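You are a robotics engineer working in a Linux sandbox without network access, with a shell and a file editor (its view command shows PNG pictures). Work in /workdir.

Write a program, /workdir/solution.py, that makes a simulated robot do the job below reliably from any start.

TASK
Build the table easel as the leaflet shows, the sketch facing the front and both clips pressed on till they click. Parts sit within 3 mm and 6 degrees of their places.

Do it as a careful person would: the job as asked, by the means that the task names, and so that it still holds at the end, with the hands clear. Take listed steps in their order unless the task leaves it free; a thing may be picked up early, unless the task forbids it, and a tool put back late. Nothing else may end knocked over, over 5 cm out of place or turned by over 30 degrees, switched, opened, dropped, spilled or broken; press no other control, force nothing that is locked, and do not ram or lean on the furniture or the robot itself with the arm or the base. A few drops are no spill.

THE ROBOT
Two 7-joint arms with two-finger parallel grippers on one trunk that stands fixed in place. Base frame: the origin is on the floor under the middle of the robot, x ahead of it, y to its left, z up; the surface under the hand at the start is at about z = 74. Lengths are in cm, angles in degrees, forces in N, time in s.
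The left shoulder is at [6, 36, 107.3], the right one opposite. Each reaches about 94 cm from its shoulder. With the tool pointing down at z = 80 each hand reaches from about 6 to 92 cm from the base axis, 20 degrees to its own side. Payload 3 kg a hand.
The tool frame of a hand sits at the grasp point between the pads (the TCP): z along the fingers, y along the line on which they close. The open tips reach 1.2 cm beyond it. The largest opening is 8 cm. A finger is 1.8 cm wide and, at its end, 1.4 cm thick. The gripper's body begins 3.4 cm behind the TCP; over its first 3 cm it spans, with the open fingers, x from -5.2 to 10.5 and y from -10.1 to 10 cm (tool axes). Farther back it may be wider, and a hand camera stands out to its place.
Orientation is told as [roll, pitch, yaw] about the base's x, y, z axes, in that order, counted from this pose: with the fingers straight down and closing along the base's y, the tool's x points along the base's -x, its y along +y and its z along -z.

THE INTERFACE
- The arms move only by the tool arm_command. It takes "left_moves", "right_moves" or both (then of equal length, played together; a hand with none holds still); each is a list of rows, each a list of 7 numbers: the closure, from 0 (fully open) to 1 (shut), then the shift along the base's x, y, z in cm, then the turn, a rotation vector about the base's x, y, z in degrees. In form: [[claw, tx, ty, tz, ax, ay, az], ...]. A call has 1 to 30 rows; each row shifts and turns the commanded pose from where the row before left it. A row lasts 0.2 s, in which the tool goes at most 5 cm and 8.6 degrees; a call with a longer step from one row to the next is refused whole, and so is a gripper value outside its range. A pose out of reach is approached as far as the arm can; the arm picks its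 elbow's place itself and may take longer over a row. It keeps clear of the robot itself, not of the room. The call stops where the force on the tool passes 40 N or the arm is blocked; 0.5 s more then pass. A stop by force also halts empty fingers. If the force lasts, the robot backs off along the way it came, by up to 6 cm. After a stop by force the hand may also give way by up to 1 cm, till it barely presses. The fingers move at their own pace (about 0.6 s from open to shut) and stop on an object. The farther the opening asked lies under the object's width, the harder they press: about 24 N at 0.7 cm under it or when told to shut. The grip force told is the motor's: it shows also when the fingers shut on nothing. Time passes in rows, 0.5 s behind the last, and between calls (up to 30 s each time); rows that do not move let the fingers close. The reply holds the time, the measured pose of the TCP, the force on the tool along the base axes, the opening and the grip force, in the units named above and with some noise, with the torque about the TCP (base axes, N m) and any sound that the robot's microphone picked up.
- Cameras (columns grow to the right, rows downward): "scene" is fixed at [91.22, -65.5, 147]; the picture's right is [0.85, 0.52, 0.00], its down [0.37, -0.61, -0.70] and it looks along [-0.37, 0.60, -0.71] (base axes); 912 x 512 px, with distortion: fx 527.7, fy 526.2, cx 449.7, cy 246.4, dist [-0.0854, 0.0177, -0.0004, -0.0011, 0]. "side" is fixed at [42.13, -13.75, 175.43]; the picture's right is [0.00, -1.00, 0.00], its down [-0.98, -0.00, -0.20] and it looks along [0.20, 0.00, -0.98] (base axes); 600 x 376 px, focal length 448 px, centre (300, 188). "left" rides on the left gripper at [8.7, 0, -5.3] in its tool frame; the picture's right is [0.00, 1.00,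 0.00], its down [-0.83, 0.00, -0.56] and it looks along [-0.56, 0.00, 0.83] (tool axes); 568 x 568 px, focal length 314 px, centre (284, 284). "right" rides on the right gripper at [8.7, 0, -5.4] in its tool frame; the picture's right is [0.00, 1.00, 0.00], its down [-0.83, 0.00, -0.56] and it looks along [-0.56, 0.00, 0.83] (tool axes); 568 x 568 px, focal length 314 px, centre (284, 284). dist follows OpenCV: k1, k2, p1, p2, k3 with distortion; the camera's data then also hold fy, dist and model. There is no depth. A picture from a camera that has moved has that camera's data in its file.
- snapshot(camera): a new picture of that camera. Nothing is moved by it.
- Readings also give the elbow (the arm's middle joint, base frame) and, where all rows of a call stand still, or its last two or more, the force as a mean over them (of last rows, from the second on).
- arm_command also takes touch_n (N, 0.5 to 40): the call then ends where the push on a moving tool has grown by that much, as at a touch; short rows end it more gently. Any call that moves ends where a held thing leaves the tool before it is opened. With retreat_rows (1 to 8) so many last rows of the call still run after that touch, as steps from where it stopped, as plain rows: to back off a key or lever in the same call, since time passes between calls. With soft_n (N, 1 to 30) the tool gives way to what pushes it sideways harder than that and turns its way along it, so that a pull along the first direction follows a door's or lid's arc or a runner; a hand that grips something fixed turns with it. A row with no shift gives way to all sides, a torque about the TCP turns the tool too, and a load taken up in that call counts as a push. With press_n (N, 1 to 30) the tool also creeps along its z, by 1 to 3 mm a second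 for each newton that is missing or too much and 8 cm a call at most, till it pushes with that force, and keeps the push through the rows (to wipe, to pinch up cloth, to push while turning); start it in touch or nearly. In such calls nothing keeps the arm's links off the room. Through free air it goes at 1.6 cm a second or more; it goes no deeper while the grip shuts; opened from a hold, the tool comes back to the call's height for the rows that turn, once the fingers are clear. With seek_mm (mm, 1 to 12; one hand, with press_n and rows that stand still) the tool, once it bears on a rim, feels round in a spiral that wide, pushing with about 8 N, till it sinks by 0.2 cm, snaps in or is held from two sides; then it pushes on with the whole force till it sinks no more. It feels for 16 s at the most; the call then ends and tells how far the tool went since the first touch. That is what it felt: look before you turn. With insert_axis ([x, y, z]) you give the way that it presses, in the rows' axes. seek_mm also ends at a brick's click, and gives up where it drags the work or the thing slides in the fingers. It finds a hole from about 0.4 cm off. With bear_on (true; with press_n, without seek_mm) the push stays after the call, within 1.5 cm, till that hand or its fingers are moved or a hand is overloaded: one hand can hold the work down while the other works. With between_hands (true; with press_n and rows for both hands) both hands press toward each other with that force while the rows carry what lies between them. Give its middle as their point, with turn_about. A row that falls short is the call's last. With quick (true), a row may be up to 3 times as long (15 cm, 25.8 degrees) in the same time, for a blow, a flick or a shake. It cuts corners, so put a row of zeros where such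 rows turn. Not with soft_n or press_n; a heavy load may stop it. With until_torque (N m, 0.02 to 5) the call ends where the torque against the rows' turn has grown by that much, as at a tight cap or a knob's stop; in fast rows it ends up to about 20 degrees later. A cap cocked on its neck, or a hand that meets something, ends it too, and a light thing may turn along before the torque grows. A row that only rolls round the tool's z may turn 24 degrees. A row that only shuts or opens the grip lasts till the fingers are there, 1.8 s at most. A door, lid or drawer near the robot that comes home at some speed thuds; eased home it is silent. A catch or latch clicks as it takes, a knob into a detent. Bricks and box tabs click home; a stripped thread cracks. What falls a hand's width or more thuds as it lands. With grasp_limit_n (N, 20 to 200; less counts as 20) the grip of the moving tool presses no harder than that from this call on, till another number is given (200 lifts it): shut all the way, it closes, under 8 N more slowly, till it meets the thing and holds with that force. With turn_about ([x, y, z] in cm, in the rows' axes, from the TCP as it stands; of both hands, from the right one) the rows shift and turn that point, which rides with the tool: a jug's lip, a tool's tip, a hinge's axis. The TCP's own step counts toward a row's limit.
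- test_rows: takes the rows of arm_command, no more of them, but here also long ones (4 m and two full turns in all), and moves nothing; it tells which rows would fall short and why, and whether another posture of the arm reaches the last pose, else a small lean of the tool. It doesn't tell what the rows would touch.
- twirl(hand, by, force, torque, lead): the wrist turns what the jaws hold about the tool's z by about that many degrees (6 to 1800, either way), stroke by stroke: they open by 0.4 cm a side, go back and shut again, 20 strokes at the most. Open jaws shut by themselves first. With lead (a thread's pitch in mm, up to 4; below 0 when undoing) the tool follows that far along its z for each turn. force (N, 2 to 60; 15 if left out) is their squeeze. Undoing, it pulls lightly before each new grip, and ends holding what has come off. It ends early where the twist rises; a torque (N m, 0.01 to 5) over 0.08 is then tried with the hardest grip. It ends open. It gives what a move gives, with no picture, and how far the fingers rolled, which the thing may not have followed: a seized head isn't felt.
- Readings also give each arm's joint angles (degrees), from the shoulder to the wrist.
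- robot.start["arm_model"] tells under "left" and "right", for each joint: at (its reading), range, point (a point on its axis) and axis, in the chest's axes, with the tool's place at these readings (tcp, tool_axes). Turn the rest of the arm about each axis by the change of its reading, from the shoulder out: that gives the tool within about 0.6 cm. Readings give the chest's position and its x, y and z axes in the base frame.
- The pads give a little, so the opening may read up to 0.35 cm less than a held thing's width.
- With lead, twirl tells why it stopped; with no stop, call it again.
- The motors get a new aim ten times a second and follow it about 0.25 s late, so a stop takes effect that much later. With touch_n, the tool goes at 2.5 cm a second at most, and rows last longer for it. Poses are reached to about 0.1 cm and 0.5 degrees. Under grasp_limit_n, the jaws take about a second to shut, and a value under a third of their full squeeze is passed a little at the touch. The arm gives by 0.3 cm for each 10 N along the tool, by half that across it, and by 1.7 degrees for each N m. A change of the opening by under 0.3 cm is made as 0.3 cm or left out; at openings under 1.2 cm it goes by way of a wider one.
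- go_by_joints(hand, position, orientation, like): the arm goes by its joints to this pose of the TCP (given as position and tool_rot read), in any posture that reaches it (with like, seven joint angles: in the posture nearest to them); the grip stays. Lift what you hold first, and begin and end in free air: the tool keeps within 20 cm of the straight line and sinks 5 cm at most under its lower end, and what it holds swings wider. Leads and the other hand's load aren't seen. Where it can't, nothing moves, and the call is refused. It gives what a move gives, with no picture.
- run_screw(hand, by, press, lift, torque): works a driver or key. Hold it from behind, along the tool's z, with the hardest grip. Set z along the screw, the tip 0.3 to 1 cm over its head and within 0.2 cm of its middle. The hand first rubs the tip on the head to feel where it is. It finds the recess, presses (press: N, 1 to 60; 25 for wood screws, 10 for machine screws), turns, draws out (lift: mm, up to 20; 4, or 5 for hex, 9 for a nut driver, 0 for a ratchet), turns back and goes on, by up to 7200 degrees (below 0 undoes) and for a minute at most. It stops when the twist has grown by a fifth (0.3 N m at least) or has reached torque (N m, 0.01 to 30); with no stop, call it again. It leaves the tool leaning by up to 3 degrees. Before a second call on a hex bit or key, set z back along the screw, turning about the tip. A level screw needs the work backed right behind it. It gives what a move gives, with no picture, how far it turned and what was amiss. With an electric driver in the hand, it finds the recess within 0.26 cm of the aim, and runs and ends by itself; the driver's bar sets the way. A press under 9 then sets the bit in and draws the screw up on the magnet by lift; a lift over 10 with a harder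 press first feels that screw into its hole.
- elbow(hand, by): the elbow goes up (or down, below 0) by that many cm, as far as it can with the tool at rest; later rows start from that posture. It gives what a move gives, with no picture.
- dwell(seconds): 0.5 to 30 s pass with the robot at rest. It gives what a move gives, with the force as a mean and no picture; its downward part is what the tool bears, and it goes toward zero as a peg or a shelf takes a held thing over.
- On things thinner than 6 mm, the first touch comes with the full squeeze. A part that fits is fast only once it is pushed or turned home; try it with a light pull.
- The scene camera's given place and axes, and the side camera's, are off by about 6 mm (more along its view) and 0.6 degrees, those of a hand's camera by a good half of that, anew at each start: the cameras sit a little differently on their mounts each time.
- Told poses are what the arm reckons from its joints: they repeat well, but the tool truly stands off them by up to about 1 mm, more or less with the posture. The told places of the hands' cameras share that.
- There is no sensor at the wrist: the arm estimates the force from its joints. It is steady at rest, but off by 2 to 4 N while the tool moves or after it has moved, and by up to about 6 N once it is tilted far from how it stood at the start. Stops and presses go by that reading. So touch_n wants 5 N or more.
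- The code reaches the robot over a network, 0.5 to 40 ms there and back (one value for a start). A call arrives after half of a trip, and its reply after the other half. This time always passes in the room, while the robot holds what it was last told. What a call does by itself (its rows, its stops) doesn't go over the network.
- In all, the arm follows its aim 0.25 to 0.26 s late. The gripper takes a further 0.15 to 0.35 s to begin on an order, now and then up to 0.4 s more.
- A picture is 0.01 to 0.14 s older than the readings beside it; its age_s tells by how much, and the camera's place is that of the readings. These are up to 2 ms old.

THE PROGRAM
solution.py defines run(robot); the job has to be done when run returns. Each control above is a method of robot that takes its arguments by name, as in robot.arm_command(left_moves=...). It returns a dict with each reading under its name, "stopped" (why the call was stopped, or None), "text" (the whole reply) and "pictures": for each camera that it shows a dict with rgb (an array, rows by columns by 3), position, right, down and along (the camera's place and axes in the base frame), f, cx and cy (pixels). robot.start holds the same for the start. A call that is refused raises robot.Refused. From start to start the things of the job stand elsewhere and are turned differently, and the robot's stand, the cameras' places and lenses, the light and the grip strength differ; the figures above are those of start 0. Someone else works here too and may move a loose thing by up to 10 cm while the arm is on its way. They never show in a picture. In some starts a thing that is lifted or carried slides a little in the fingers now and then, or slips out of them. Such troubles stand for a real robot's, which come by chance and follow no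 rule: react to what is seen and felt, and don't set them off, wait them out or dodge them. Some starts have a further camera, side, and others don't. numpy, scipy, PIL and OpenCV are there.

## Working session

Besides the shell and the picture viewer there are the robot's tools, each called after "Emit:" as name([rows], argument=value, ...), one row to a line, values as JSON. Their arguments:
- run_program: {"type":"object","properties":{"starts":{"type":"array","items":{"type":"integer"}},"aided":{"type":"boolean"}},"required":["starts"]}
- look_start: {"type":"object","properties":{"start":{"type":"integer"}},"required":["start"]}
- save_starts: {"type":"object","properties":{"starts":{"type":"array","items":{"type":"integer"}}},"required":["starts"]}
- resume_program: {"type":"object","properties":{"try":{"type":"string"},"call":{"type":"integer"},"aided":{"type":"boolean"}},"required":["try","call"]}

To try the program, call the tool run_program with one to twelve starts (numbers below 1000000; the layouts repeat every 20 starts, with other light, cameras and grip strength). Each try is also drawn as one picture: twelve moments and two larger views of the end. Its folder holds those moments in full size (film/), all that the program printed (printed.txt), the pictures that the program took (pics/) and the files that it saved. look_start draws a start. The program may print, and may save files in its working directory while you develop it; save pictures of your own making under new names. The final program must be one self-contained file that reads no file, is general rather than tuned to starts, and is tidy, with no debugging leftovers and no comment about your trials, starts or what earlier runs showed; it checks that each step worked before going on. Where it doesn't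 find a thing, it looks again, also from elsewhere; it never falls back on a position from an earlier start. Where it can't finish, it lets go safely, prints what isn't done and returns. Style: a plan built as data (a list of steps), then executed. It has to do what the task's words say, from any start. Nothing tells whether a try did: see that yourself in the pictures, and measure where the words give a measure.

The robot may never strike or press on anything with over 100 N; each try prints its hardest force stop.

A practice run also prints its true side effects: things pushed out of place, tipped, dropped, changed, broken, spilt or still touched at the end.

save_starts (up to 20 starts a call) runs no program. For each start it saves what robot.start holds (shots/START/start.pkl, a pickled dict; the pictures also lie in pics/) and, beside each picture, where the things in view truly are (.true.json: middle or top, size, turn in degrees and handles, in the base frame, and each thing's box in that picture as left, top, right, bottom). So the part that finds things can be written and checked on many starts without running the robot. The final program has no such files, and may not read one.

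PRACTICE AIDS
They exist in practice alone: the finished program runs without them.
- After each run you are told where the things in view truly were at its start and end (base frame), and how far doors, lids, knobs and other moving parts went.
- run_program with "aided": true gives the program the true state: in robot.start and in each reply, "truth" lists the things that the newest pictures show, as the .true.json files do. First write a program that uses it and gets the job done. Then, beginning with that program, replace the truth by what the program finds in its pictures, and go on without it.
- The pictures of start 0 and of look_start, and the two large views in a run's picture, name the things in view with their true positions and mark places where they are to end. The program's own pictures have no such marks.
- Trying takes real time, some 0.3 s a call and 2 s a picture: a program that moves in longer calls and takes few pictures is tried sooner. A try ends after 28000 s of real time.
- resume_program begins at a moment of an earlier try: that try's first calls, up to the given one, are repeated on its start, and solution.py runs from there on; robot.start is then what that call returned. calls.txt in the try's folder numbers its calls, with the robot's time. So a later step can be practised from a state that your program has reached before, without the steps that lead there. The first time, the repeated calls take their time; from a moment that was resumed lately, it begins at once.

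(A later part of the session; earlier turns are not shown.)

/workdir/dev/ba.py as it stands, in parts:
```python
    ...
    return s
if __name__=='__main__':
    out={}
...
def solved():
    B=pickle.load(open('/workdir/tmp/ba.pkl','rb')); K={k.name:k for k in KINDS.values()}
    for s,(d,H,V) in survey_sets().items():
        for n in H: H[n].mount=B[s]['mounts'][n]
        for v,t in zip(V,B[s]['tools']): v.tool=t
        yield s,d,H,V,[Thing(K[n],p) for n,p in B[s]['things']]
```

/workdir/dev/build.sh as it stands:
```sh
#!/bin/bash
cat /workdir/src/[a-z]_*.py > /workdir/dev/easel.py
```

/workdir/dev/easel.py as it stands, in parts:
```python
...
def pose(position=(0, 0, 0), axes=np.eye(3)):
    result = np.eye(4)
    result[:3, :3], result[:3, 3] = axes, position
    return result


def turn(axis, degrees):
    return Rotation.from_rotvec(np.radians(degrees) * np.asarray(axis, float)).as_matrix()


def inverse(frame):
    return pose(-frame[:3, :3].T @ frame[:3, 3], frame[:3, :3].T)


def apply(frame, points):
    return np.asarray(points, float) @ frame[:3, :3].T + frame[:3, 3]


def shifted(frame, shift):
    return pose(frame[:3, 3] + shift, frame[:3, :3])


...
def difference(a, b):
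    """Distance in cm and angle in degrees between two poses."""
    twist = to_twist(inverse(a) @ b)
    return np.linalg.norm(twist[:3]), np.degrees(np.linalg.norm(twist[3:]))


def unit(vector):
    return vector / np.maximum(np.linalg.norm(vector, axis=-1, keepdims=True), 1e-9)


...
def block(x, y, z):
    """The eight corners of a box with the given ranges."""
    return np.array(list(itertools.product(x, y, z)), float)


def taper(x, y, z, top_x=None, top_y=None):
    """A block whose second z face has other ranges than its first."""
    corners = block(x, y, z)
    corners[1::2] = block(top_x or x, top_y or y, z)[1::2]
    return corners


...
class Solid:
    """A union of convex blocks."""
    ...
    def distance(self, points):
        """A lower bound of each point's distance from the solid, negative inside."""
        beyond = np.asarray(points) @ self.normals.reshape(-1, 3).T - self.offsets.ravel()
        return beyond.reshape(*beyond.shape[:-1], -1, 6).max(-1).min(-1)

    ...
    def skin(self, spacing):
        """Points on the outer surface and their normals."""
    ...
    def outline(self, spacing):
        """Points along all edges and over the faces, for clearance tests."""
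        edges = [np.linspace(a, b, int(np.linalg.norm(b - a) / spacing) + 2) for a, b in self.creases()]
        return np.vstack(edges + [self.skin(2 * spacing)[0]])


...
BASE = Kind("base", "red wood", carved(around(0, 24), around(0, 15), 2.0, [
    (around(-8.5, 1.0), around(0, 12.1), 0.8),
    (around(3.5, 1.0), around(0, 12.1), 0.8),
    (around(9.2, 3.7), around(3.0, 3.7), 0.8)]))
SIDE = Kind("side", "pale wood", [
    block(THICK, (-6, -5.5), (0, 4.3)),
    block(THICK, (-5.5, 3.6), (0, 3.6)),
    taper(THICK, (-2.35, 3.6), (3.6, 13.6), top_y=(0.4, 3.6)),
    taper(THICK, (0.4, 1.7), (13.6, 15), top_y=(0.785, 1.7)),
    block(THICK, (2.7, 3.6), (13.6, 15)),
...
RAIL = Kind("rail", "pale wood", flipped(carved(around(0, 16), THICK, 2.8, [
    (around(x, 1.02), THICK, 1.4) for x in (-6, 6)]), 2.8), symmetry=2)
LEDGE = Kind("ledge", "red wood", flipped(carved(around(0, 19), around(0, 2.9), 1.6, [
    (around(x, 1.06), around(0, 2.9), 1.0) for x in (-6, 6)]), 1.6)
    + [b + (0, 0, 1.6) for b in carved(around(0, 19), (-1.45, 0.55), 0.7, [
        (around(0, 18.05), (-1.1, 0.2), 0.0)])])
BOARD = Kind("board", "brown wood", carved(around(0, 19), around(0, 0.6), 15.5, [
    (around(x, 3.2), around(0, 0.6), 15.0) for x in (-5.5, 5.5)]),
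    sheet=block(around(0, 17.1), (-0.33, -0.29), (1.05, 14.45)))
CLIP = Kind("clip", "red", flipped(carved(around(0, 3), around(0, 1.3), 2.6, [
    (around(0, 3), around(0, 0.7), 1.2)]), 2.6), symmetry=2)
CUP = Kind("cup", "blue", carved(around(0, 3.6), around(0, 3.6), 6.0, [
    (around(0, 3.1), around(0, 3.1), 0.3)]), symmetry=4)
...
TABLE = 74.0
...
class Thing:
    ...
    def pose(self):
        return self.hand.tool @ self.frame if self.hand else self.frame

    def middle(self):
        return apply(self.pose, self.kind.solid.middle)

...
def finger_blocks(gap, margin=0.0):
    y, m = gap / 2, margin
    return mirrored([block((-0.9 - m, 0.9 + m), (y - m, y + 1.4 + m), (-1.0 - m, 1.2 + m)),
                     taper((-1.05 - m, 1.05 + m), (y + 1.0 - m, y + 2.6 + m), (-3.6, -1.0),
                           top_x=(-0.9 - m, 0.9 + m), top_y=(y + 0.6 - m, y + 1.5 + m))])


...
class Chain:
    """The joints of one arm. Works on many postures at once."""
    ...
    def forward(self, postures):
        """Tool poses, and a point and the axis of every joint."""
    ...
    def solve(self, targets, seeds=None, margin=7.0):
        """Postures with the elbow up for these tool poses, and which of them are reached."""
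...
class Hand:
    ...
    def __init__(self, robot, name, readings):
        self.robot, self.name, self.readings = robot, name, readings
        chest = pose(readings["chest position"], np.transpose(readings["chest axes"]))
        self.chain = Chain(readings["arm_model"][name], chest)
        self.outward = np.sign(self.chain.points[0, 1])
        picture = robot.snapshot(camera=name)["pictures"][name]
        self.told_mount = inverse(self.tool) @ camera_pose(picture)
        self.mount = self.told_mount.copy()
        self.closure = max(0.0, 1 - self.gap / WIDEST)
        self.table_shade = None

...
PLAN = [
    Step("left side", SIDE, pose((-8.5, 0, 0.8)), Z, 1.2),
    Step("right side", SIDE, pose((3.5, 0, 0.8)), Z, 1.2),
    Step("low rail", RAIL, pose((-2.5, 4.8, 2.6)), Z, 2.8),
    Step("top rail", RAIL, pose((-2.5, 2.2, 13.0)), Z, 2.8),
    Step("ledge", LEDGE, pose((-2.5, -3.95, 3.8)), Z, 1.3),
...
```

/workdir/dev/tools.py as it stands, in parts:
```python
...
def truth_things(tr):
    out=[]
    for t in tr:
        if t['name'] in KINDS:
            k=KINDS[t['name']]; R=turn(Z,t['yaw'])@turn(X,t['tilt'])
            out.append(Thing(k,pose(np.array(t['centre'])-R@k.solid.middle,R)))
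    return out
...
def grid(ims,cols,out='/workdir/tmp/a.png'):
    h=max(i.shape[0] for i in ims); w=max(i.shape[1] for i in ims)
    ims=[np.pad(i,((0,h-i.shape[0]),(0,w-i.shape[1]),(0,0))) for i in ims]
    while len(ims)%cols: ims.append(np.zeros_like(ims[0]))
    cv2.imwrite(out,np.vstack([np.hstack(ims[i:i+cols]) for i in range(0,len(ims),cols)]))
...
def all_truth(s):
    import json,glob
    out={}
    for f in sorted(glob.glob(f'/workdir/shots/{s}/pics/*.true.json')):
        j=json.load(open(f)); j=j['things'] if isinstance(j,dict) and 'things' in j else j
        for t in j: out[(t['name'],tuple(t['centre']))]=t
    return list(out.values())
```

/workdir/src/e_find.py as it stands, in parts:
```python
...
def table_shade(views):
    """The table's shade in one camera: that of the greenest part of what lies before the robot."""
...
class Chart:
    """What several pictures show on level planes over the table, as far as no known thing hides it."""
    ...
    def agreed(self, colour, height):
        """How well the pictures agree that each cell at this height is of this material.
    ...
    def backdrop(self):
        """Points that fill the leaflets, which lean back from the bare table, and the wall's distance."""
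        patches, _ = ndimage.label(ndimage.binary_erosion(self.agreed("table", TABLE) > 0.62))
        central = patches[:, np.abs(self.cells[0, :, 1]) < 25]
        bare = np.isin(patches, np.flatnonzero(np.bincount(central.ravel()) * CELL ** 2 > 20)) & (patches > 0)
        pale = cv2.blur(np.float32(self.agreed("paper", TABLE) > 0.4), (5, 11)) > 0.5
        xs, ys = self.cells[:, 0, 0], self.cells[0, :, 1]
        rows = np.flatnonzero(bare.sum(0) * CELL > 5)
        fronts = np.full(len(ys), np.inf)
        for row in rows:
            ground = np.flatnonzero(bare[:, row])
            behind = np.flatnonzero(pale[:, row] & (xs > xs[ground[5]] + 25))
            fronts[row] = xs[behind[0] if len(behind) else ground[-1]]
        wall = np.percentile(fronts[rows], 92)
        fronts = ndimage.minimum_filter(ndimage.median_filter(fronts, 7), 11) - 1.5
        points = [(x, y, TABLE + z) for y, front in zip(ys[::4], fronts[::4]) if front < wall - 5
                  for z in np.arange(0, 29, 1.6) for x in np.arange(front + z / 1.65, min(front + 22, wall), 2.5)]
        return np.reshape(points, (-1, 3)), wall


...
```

```bash
cd /workdir && cat > src/g_room.py <<'E'


# ---------------------------------------------------------------------------- keeping clear

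GRIPPER = Solid([
    taper((-3.2, 3.2), (-10.3, 10.3), (-11, -3.4), top_x=(-2.1, 2.1)),
    block((-5.3, -2), (-1.6, 1.6), (-8.3, -4.5)),
    block((7.3, 11.2), (-1.4, 1.4), (-8.4, -4.4)),
    taper((2, 5), (-0.6, 0.6), (-10.2, -6.6), top_x=(7, 9)),
    block((-4.5, 4.5), (-4.5, 4.5), (-22, -11)),
    block((-3.2, 3.2), (-8.6, 8.6), (-16, -11))])
GRIPPER_POINTS = GRIPPER.outline(1.0)
BALL = 6.5
ROOMY = 1.5


@functools.cache
def fingers(gap):
    return Solid(finger_blocks(gap))


def arm_balls(chain, posture):
    """The middles of balls that cover the wrist and the forearm."""
    (tool,), (points,), (axes,) = chain.forward(posture[None])
    wrist, forearm = points[4], unit(points[3] - points[4])
    spots = [wrist + along * forearm + across * axes[5] for along in (0, 9) for across in (-5, 0, 5)]
    return np.array(spots + [wrist + 18 * forearm, wrist + 27 * forearm, points[3], apply(tool, -20 * Z)])


def arm_points(chain, posture, tool, gap):
    """Points over a whole arm, for the other one to keep clear of."""
    ball = BALL * unit(Solid([block((-1, 1), (-1, 1), (-1, 1))]).skin(0.5)[0])
    return np.vstack([apply(tool, GRIPPER_POINTS), apply(tool, fingers(round(gap, 1)).corners),
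                      *(middle + ball for middle in arm_balls(chain, posture))])


class Room:
    """What a hand and its load must keep clear of: the table, the wall and a cloud of points."""

    def __init__(self, points, wall):
        self.points, self.wall = points, wall

    def plus(self, *clouds):
        return Room(np.vstack([self.points, *clouds]), self.wall)

    def clearance(self, solid, frame):
        """The distance of a solid at this pose from everything, as far as it is under 3 cm."""
        corners = apply(frame, solid.corners)
        near = self.points
        for axis, low, high in zip((2, 1, 0), corners.min(0)[::-1] - 3, corners.max(0)[::-1] + 3):
            near = near[(near[:, axis] > low) & (near[:, axis] < high)]
        return min(corners[:, 2].min() - TABLE, self.wall - 1.5 - corners[:, 0].max(),
                   solid.distance(apply(inverse(frame), near)).min() if len(near) else 3, 3)

    def arm_clearance(self, chain, posture):
        balls = arm_balls(chain, posture)
        near = self.points[self.points[:, 2] > balls[:, 2].min() - BALL - 3]
        nearest = cdist(balls, near).min() if len(near) else np.inf
        return min(nearest, balls[:, 2].min() - TABLE, self.wall - balls[:, 0].max()) - BALL

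    def spare(self, tool, gap, load=None):
        """The clearances of the gripper's body, the fingers and the load: a solid and its pose in the tool."""
        return np.array([self.clearance(GRIPPER, tool), self.clearance(fingers(round(gap, 1)), tool),
                         self.clearance(load[0], tool @ load[1]) if load else 3])

    def way_out(self, tool, legs, gap, load=None):
        """Follows legs, each a direction and a length, and goes on along the last until there is room.

        Gives the cost of the way's narrowness and the poses at its bends and its end.
        """
        tightest, path = np.full(3, np.inf), []
        for direction, length in legs:
            last = len(path) == len(legs) - 1
            for far in np.arange(0, 24, 1.5) if last else np.arange(0, length, 1.5):
                spare = self.spare(shifted(tool, far * direction), gap, load)
                tightest = np.minimum(tightest, spare)
                if (tightest < (0.3, 0.12, -0.2)).any():
                    return np.inf, None
                if last and far >= length and spare.min() >= ROOMY:
                    cost = np.maximum((ROOMY, 0.45, -1) - tightest, 0) ** 2 @ (0.6, 6, 0)
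                    return cost, path + [shifted(tool, far * direction)]
            tool = shifted(tool, length * direction)
            path.append(tool)
        return np.inf, None

    def route(self, hand, goal, gap, load=None):
        """Tool poses along the lowest way to a goal that keeps clear, or None."""
        chain, start = hand.chain, hand.tool
        (last,), (reached,) = chain.solve([goal])
        if not reached:
            return None
        at_ends = [self.spare(end, gap, load) - 0.4 for end in (start, goal)]
        for height in (0, *np.arange(min(start[2, 3], goal[2, 3]) + 4, 130, 4)):
            raised = [shifted(end, Z * max(height - end[2, 3], 0)) for end in (start, goal)]
            corners = [hand.posture, *chain.solve(raised, [hand.posture, last])[0], last]
            postures = np.vstack([np.linspace(a, b, int(np.abs(b - a).max() / 2) + 2)[1:]
                                  for a, b in zip(corners, corners[1:])])
            tools = chain.forward(postures)[0]
            needed = np.minimum(2.5, np.minimum(*(
                spare + 0.1 * np.linalg.norm(tools[:, :3, 3] - end[:3, 3], axis=1)[:, None]
                for spare, end in zip(at_ends, (start, goal)))))
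            if all((self.spare(tool, gap, load) >= least).all() and self.arm_clearance(chain, posture) > 0
                   for tool, posture, least in zip(tools, postures, needed)):
                return thinned([start, *tools[:-1], goal])
        return None


def thinned(path):
    """As few of a path's poses as leave each step within one row."""
    kept = [path[0]]
    for here, after in zip(path[1:], path[2:]):
        far, angle = difference(kept[-1], after)
        if far > 4.2 or angle > 7.8:
            kept.append(here)
    return kept[1:] + [path[-1]]
E
cat > src/h_grips.py <<'E'


# ---------------------------------------------------------------------------- choosing a grip

# The tool's pose in the part's frame once it is held, and while the fingers close on it.
Grip = namedtuple("Grip", "tool closing width cost")

# Where each part can be pinched: the point between the pads, the line on which they close, the width, a cost.
PINCHES = {
    SIDE: [((0, 1.9, 13.0), X, 0.9, 0)],
    RAIL: [((x, 0, z), Y, 0.9, 0.3 * abs(x) + cost) for x in (0, -0.6, 0.6, -3, 3, -7.5, 7.5)
           for z, cost in ((1.8, 0), (2.6, 0.4))]
    + [((x, y, 1.4), Z, 2.8, 1 + 0.1 * abs(x)) for x in (0, -4.3, 4.3, -7.3, 7.3) for y in (-0.95, 0.95)],
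    LEDGE: [((x, 0, z), Y, 2.9, 0.1 * abs(x) + z - 1.5) for x in (0, -4, 4, -8.3, 8.3, -8.8, 8.8) for z in (1.5, 1.8)],
    BOARD: [((x, 0, 14.1), Y, 0.6, 0.2 * abs(x)) for x in (0, -2.5, 2.5, -8.3, 8.3)],
    CLIP: [((0, 0, 2.0), Y, 1.3, 0)],
    CUP: [(x * np.cross(across, Z) + z * Z, across, 3.6, 0.3 * abs(x) + cost) for across in (X, Y)
          for x in (0, -1.1, 1.1) for z, cost in ((4.6, 0), (5.6, 0.4))]
    + [(y * across + 5.2 * Z, across, 0.25, 2) for across in (X, Y) for y in (-1.675, 1.675)],
}
# A light bar that stands close to something may be taken askew: it tips into line with the pads.
SKEWS = {RAIL: (0, -15, 15), LEDGE: (0, -12, 12)}


@functools.cache
def grips(kind):
    """All grips on a part: each pinch from every direction, with the camera to either side."""
    found = []
    for (point, across, width, cost), skew in itertools.product(PINCHES[kind], SKEWS.get(kind, (0,))):
        for way, degrees in itertools.product((across, -across), np.arange(0, 360, 7.5)):
            along = turn(across, degrees) @ (Y if across is Z else -Z)
            axes = np.c_[np.cross(way, along), way, along]
            if not skew or (across is Y and along[2] < -0.8):
                found.append(Grip(pose(point, axes), pose(point, turn(X, skew) @ axes), width, cost + abs(skew) / 5))
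    return found


def lean(tool):
    return np.degrees(np.arccos(np.clip(-tool[..., 2, 2], -1, 1)))


def strain(hand, tools, most_lean=62):
    """Postures for these tool poses and what each costs; out of reach costs without end."""
    tools = np.asarray(tools)
    postures, costs = np.zeros((len(tools), 7)), np.full(len(tools), np.inf)
    upright = lean(tools) < most_lean
    if upright.any():
        found, reached = hand.chain.solve(tools[upright])
        room = np.minimum(found - hand.chain.low, hand.chain.high - found).min(1)
        cost = (lean(tools[upright]) / 35) ** 2 + (np.maximum(25 - room, 0) / 12) ** 2
        cost += (np.maximum(60 - found[:, 3], 0) / 15) ** 2 + (np.maximum(np.abs(found[:, 4]) - 40, 0) / 50) ** 2
        cost += np.maximum(-hand.outward * tools[upright, 1, 3], 0) / 25
        postures[upright], costs[upright] = found, np.where(reached, cost, np.inf)
    return postures, costs


def cheapest(options, extra_cost, count=1, limit=14.0):
    """The best of some (cost, option) pairs, with a further cost that is worked out only where it can matter."""
    best = []
    for cost, option in sorted(options, key=lambda entry: entry[0]):
        if cost >= limit:
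            break
        cost += extra_cost(option)
        if cost < limit:
            best = sorted(best + [(cost, option)], key=lambda entry: entry[0])[:count]
            limit = best[-1][0] if len(best) == count else limit
    return best


class Site:
    """A pose from which a part is taken or to which it is put, with the ways to it for a hand.

    The part comes out of it along `out`, and is free once it has gone as far as `depth`.
    """

    def __init__(self, kind, frame, room, out=Z, depth=1.5, taking=False):
        self.kind, self.frame, self.room, self.out, self.depth, self.taking = kind, frame, room, out, depth, taking
        self.known = {}

    def tool(self, grip):
        return self.frame @ (grip.closing if self.taking else grip.tool)

    def gap(self, grip):
        return grip.width + (1.6 if self.taking else 1.0)

    def strains(self, hand, some):
        return strain(hand, [self.tool(grip) for grip in some])[1]

    def ways(self, grip):
        """The cost of the narrowness here, the empty hand's way out, and the loaded hand's."""
        tool = self.tool(grip)
        if tool.tobytes() not in self.known:
            back, load = -tool[:3, 2], (self.kind.solid, inverse(grip.tool))
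            full = self.room.plus(apply(self.frame, self.kind.outline))
            cost, empty = full.way_out(tool, [(back, 6)], self.gap(grip))
            free = (self.out, self.depth + 0.4)
            choices = [[free, (way, 1.5)] for way in (self.out, back)] if empty else []
            loaded = min((self.room.way_out(tool, legs, grip.width, load) for legs in choices),
                         key=lambda found: found[0], default=(np.inf, None))
            self.known[tool.tobytes()] = cost + loaded[0], empty, loaded[1]
        return self.known[tool.tobytes()]

    def cost(self, hand, grip):
        cost, empty, loaded = self.ways(grip)
        if cost < np.inf:
            postures, reached = hand.chain.solve([self.tool(grip), *empty, *loaded])
            if (not reached.all() or np.ptp(postures, axis=0).max() > 90
                    or min(self.room.arm_clearance(hand.chain, posture) for posture in postures) < 1):
                return np.inf
        return cost

    def shortlist(self, hands, count):
        """The cheapest hands and grips for this site alone."""
        some = grips(self.kind)
        options = [(grip.cost + cost, (hand, grip)) for hand in hands
                   for grip, cost in zip(some, self.strains(hand, some))]
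        return cheapest(options, lambda option: self.cost(*option), count)


def direct(hands, sources, seats):
    """The cheapest way to take a part at one of the sources and put it straight on one of the seats."""
    options = []
    for hand in hands:
        some = grips(sources[0].kind)
        there = [seat.strains(hand, some) for seat in seats]
        for source in sources:
            here = source.strains(hand, some) + [grip.cost for grip in some]
            options += [(cost, (hand, grip, source, seat)) for seat, costs in zip(seats, there)
                        for grip, cost in zip(some, here + costs) if cost < np.inf]

    def narrowness(option):
        hand, grip, source, seat = option
        return np.inf if seat.ways(grip)[0] == np.inf else source.cost(hand, grip) + seat.cost(hand, grip)
    return cheapest(options, narrowness)
E
cat > tmp/t2.py <<'E'
import sys; sys.path.insert(0,'/workdir/dev')
from ba import *
class H0:
    def __init__(s,st,n):
        s.name=n; s.chain=Chain(st['arm_model'][n],pose(st['chest position'],np.transpose(st['chest axes']))); s.outward=np.sign(s.chain.points[0,1])
def layout(s):
    st=pickle.load(open(f'/workdir/shots/{s}/start.pkl','rb')); tr=all_truth(s); T=truth_things(tr)
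    L=([t for t in tr if t['name']=='easel leaflet']+[dict(yaw=-90,centre=(95,0))])[0]; R=turn(Z,L['yaw'])
    P=np.array([(x,-11.2+z/1.65+d,z) for x in np.arange(-23,23.1,1.6) for z in np.arange(0,29,1.6) for d in (0,2.5,5,7.5)])@R.T+(L['centre'][0],L['centre'][1],74)
    return st,T,P,L['centre'][0]+14
if __name__=='__main__':
  for s in map(int,sys.argv[1:]):
    t0=time.time(); st,T,P,wall=layout(s); H=[H0(st,n) for n in('left','right')]; base=[t for t in T if t.kind is BASE][0]; done=[]; out=[]
    room=lambda ex: Room(P,wall).plus(*(apply(t.pose,t.kind.outline) for t in T if t is not ex))
    for step in PLAN:
        seat=base.pose@step.seat; best=[]
        C=[t for t in T if t.kind is step.kind and t not in done]
        for t in C:
            seats=[Site(step.kind,seat@w,room(t),base.pose[:3,:3]@step.out,step.depth) for w in step.kind.twins]
            src=Site(step.kind,t.pose,room(t),taking=True)
            best+=[(c,o,t) for c,o in direct(H,[src],seats)]
        if not best:
            t=C[-1]; out.append(f'[{step.name} take {[round(c,1) for c,_ in src.shortlist(H,1)]} put {[round(c,1) for c,_ in seats[0].shortlist(H,1)]}]'.replace('np.float64',''))
        else:
            c,(h,g,src,_),t=min(best,key=lambda e:e[0]); out.append(f"{h.name[0]}{c:.1f}:{g.tool[0,3]:g}/{lean(src.tool(g)):.0f}"+('w' if g.width<.3 else '')+('s' if not np.allclose(g.tool,g.closing) else ''))
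        t.frame=seat; done.append(t)
    print(s,round(time.time()-t0),*out,flush=True)
E
dev/build.sh; (python tmp/t2.py 0 1 2 3 4 5 6 7 8 9 > tmp/o1.txt 2>&1 & python tmp/t2.py 10 11 12 13 14 15 16 17 18 19 > tmp/o2.txt 2>&1; wait; cat tmp/o1.txt tmp/o2.txt)
```

```text
0 11 l0.0:0/0 l0.4:0/0 l1.7:-0.6/0 l1.0:3/0 [ledge take [(1.1)] put [(1.8)]] r0.3:0/0 r0.5:0/0 r0.5:0/0 r1.5:-1.1/23
1 6 l0.0:0/0 l0.2:0/0 r2.8:-0.6/0 l0.9:-0.6/15 r3.3:8.8/23 r0.4:0/0 r0.8:0/0 r0.5:0/0 r1.7:1.1/23
2 7 l0.0:0/0 l0.0:0/0 l1.5:-0.6/0 l0.8:0/8 l3.7:-8.8/23 r1.5:2.5/15 l1.3:0/0 r0.9:0/15 r1.5:-1.1/23
3 9 l0.0:0/0 l0.2:0/0 [low rail take [] put [(1.5)]] [top rail take [(2.1)] put [(0.0)]] r2.9:8.8/23 r0.5:0/8 r1.3:0/15 r0.4:0/0 [cup take [] put [(1.1)]]
4 11 l0.0:0/0 l0.0:0/0 l2.1:-0.6/0 l0.7:0/8 l4.2:-8.8/23 r0.8:0/0 r0.9:0/0 r1.1:0/0 [cup take [(0.2)] put [(1.1)]]
5 10 l0.0:0/0 l0.0:0/0 r3.0:-0.6/0 l2.7:3/8 l3.0:8.8/23 r0.7:0/0 r1.0:0/0 r0.8:0/8 r1.9:0/23
6 12 l0.0:0/0 l0.0:0/0 l1.9:-0.6/0 l1.4:0/15 l3.2:8.8/23 r0.8:0/0 l1.0:0/0 r0.8:0/0 [cup take [(0.2)] put [(1.1)]]
7 13 l0.0:0/0 l0.0:0/0 r3.0:0.6/0 l1.7:0/8 r6.8:-8.8/38 r0.6:0/0 r0.9:0/0 r0.7:0/0 [cup take [(0.5)] put []]
8 7 l0.0:0/0 l0.0:0/0 l1.5:-0.6/0 l0.4:0/0 l3.7:8.8/23 r0.4:0/0 r0.5:0/0 r0.8:0/0 l5.9:0/38
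9 14 l0.0:0/0 l0.3:0/0 l2.1:-0.6/0 l4.8:0/15s r3.4:-8.8/23 r0.3:0/0 r0.5:0/0 r0.5:0/0 r2.1:0/23
10 11 l0.0:0/0 l0.0:0/0 r2.6:-0.6/0 l1.9:0/8 [ledge take [(0.3)] put [(2.3)]] r0.8:0/8 r0.6:0/8 l1.4:0/0 l2.5:0/23
11 7 l0.0:0/0 l0.3:0/0 l1.6:0.6/0 l0.5:0/0 [ledge take [] put [(1.8)]] r0.3:0/0 r0.6:0/0 r0.5:0/8 r1.6:-1.1/22
12 10 l0.0:0/0 l0.0:0/0 l1.6:-0.6/0 l0.4:0/0 r3.1:8.8/23 r0.5:0/0 r0.9:0/0 r0.5:0/0 [cup take [(0.3)] put [(1.1)]]
13 8 r0.5:0/0 l0.2:0/0 r2.1:-0.6/0 l0.8:0/0 l4.1:8.8/23 r0.3:0/0 r0.4:0/0 r0.5:0/0 l3.2:0/23
14 9 l0.3:0/0 l0.1:0/0 l2.0:-0.6/0 l1.0:0/0 l3.7:8.8/23 r0.3:0/0 r0.4:0/0 r0.5:0/0 r2.4:0/23
15 9 l0.2:0/0 l0.0:0/0 l1.6:-0.6/0 l0.1:0/8 l3.8:8.8/23 r0.3:0/0 r0.5:0/0 r0.7:0/0 [cup take [(0.0)] put [(1.2)]]
16 10 l0.0:0/0 l0.0:0/0 r3.3:-0.6/0 l3.3:-7.5/0 l2.9:8.8/23 r0.8:0/0 l1.1:0/0 l1.5:0/8 r2.0:0/23
17 8 l0.0:0/0 l0.1:0/0 l1.5:-0.6/0 l0.4:0/0 r3.2:8.8/23 r0.4:0/0 r1.2:0/15 r0.4:0/0 r1.5:1.1/22
18 8 l0.0:0/0 l0.0:0/0 l2.0:0.6/0 l0.4:0/0 l3.5:8.8/23 r0.3:0/0 r0.4:0/0 r0.6:0/0 r1.7:1.1/23
19 7 l0.0:0/0 l0.2:0/0 l2.1:-0.6/0 r0.7:-0.6/8 r3.5:8.8/23 r0.4:0/0 r0.7:0/0 r0.5:0/0 r2.8:0/15
```

```bash
cd /workdir && cat > tmp/t3.py <<'E'
import sys; sys.path.insert(0,'/workdir/dev'); sys.path.insert(0,'/workdir/tmp')
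from t2 import *
ims=[]
for s,name,taking in ((3,'cup',1),(11,'ledge',1),(7,'cup',0),(3,'low rail',1)):
    st,T,P,wall=layout(s); H=[H0(st,n) for n in('left','right')]; base=[t for t in T if t.kind is BASE][0]; done=[]
    for step in PLAN:
        t=[t for t in T if t.kind is step.kind and t not in done][0]
        if step.name==name: break
        t.frame=base.pose@step.seat; done.append(t)
    R=Room(P,wall).plus(*(apply(x.pose,x.kind.outline) for x in T if x is not t))
    site=Site(t.kind,t.pose,R,taking=True) if taking else Site(t.kind,base.pose@step.seat,R,depth=1.2)
    G=grips(t.kind); res=[]
    for h in H:
        c=site.strains(h,G)
        for g,x in zip(G,c):
            if x<np.inf: res.append((min(R.spare(site.tool(g),site.gap(g))*(1,3,1)),h.name,round(x,1),g.tool[:3,3].round(1),round(lean(site.tool(g))),R.spare(site.tool(g),site.gap(g)).round(2),site.ways(g)[0],g))
    res.sort(key=lambda r:-r[0]); print(s,name,t.middle().round(1),len(res),'wall',wall)
    for r in res[:3]: print('   ',*r[1:-1])
    im=np.zeros((420,460,3),np.uint8); f=lambda p:((45-p[:,1])*5).astype(int).clip(0,459); g_=lambda p:((105-p[:,0])*5).astype(int).clip(0,419)
    p=R.points[np.argsort(R.points[:,2])]; im[g_(p),f(p)]=np.c_[60+7*(p[:,2]-74),np.full(len(p),160),255-7*(p[:,2]-74)].clip(0,255)
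    p=apply(site.frame,t.kind.outline); im[g_(p),f(p)]=(0,255,0)
    if res: p=apply(site.tool(res[0][-1]),GRIPPER_POINTS); im[g_(p),f(p)]=(255,255,255)
    ims.append(im)
grid(ims,4)
E
python tmp/t3.py
```

```text
3 cup [85.9  1.8 77. ] 127 wall 109
    left 2.2 [-1.1  0.   4.6] 30 [0.54 0.17 3.  ] inf
    right 2.1 [-1.1  0.   4.6] 30 [0.54 0.17 3.  ] inf
    left 1.9 [-1.1  0.   5.6] 30 [1.02 0.12 3.  ] inf
11 ledge [81.2  7.  75.1] 280 wall 109
    left 0.0 [-8.8  0.   1.8] 8 [1.54 0.44 3.  ] inf
    left 0.0 [-8.8  0.   1.8] 0 [1.11 0.55 3.  ] inf
    left 0.2 [-8.3  0.   1.8] 15 [1.08 0.36 3.  ] inf
7 cup [ 29.2 -12.8  77. ] 784 wall 90.7
    left 1.9 [0.  0.  5.6] 45 [0.29 0.74 3.  ] inf
    left 1.9 [0.  0.  5.6] 45 [0.29 0.74 3.  ] inf
    left 1.9 [-1.7  0.   5.2] 45 [0.25 0.48 3.  ] inf
3 low rail [50.6 16.2 74.4] 501 wall 109
    left 2.3 [4.3 1.  1.4] 0 [0.63 0.15 3.  ] 1.9932035663041276
    left 0.0 [4.3 1.  1.4] 0 [0.63 0.15 3.  ] 1.9932035663041276
    right 0.5 [4.3 1.  1.4] 0 [0.63 0.15 3.  ] 1.9932035663041276
```

View /workdir/tmp/a.png

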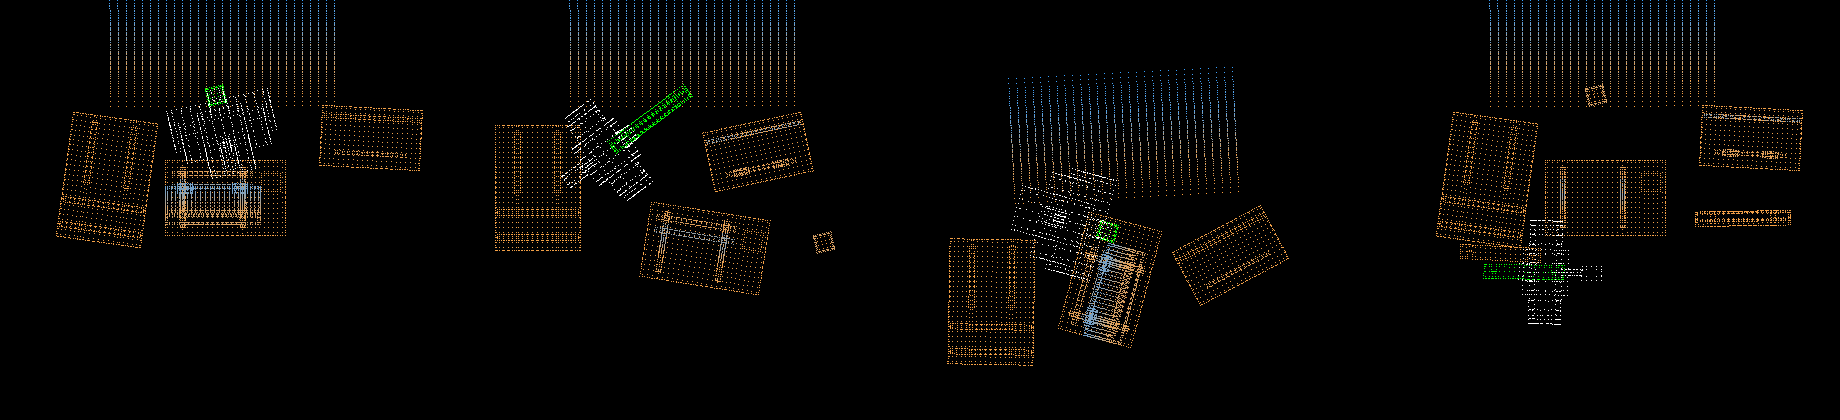

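```bash
cd /workdir && sed -i 's/median_filter(fronts, 7), 11) - 1.5/median_filter(fronts, 7), 11) - 0.7/' src/e_find.py && dev/build.sh && cat > tmp/t4.py <<'E'
import sys; sys.path.insert(0,'/workdir/dev')
from ba import *
out={}
for s,d,H,V,T in solved():
    for h in H.values(): h.table_shade=table_shade([v for v in V if v.hand is h])
    C=Chart(V,T); P,wall=C.backdrop(); out[s]=(P,wall,C.agreed('table',TABLE))
    L=[t for t in all_truth(s) if t['name']=='easel leaflet']
    if L:
        L=L[0]; Q=(P-(*L['centre'][:2],74))@turn(Z,L['yaw']); Q=Q[(abs(Q[:,0])<24)&(Q[:,2]<.1)]; print(s,L['size'],np.round([Q[abs(Q[:,0]-x)<2,1].min() for x in (-18,-9,0,9,18)],1),end=' | ')
pickle.dump(out,open('/workdir/tmp/back.pkl','wb'))
E
python tmp/t4.py; python - <<'E'
p='/workdir/tmp/t2.py'; s=open(p).read()
s=s.replace("    return st,T,P,L","    B=pickle.load(open('/workdir/tmp/back.pkl','rb'))\n    if s in B: return st,T,*B[s][:2]\n    return st,T,P,L").replace("-11.2+","-10.4+")
open(p,'w').write(s)
E
cat > tmp/t3.py <<'E'
import sys; sys.path.insert(0,'/workdir/dev'); sys.path.insert(0,'/workdir/tmp')
from t2 import *
st,T,P,wall=layout(7); H=[H0(st,n) for n in('left','right')]; base=[t for t in T if t.kind is BASE][0]; done=[]
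for step in PLAN:
    t=[t for t in T if t.kind is step.kind and t not in done][0]
    if step.name=='cup': break
    t.frame=base.pose@step.seat; done.append(t)
R=Room(P,wall).plus(*(apply(x.pose,x.kind.outline) for x in T if x is not t)); R0=Room(np.zeros((0,3)),wall).plus(*(apply(x.pose,x.kind.outline) for x in T if x is not t))
PINCHES[CUP]=[(x*np.cross(a,Z)+z*Z,a,3.6,0) for a in (X,Y) for x in (0,-1.1,1.1) for z in (4.6,5.6,6.0)]+[(y*a+x*np.cross(a,Z)+z*Z,a,.25,0) for a in (X,Y) for y in (-1.675,1.675) for x in (0,-.4,.4) for z in (5.2,5.9)]
site=Site(t.kind,base.pose@step.seat,R,depth=1.2); G=grips(CUP); res=[]
for g in G:
    tool=site.tool(g)
    if lean(tool)<62:
        sp=R.spare(tool,site.gap(g))
        if sp[0]>0: res.append((sp[0],g.tool[:3,3].round(1),g.width,'z',g.tool[:3,2].round(2),'x',g.tool[:3,0].round(2),sp.round(2)[:2],R0.spare(tool,site.gap(g))[0].round(2),np.round(site.ways(g)[0],1),[h.chain.solve([tool])[1][0].item() for h in H]))
print()
for r in sorted(res,key=lambda r:-r[0])[:12]: print(*r[1:])
E
python tmp/t3.py
```

```text
1 [42.0, 19.3, 26.5] [-10.  -10.3 -10.3  -9.4 -10.5] | 4 [42.0, 19.3, 26.5] [-10.4 -10.5 -10.4  -9.3 -10.3] | 5 [42.0, 19.3, 26.5] [-10.  -10.  -10.   -9.6 -10. ] | 7 [42.0, 19.3, 26.5] [-10.1 -10.2 -10.3  -9.8 -10. ] | 10 [42.0, 19.3, 26.5] [-10.6 -10.2 -10.5 -10.3 -10.5] | 12 [42.0, 19.3, 26.5] [-10.4 -10.2 -10.3  -8.8 -10.2] | 2 [42.0, 19.3, 26.5] [-10.2 -10.2 -10.2  -9.2 -10.1] | 9 [42.0, 19.3, 26.5] [-10.2 -10.2 -10.1  -8.8  -9.9] | 
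[0.  1.1 6. ] 3.6 z [ 0.   -0.71 -0.71] x [ 0.    0.71 -0.71] [0.92 0.27] 1.23 0.6 [True, False]
[0.  1.1 6. ] 3.6 z [ 0.   -0.61 -0.79] x [ 0.    0.79 -0.61] [0.82 0.15] 0.82 1.1 [True, False]
[0.  1.1 6. ] 3.6 z [ 0.   -0.71 -0.71] x [ 0.   -0.71  0.71] [0.8  0.27] 0.8 0.8 [True, False]
[0.  1.1 6. ] 3.6 z [ 0.   -0.61 -0.79] x [ 0.   -0.79  0.61] [0.8  0.15] 0.8 1.2 [True, False]
[0.  1.1 5.6] 3.6 z [ 0.   -0.61 -0.79] x [ 0.    0.79 -0.61] [ 0.78 -0.  ] 0.78 inf [True, False]
[0.  1.1 5.6] 3.6 z [ 0.   -0.61 -0.79] x [ 0.   -0.79  0.61] [ 0.78 -0.  ] 0.78 inf [True, False]
[0.  1.1 5.6] 3.6 z [ 0.   -0.71 -0.71] x [ 0.    0.71 -0.71] [ 0.73 -0.  ] 1.17 inf [True, False]
[0.  1.1 5.6] 3.6 z [ 0.   -0.71 -0.71] x [ 0.   -0.71  0.71] [ 0.73 -0.  ] 0.8 inf [True, False]
[0.  1.1 4.6] 3.6 z [ 0.   -0.61 -0.79] x [ 0.    0.79 -0.61] [ 0.64 -0.  ] 0.78 inf [True, False]
[0.  1.1 4.6] 3.6 z [ 0.   -0.61 -0.79] x [ 0.   -0.79  0.61] [ 0.64 -0.  ] 0.78 inf [True, False]
[0. 0. 6.] 3.6 z [ 0.   -0.79 -0.61] x [ 0.   -0.61  0.79] [0.64 0.93] 0.76 0.9 [True, False]
[0.4 1.7 5.9] 0.25 z [-0.61  0.   -0.79] x [-0.79  0.    0.61] [0.62 2.33] 0.62 inf [True, True]
```

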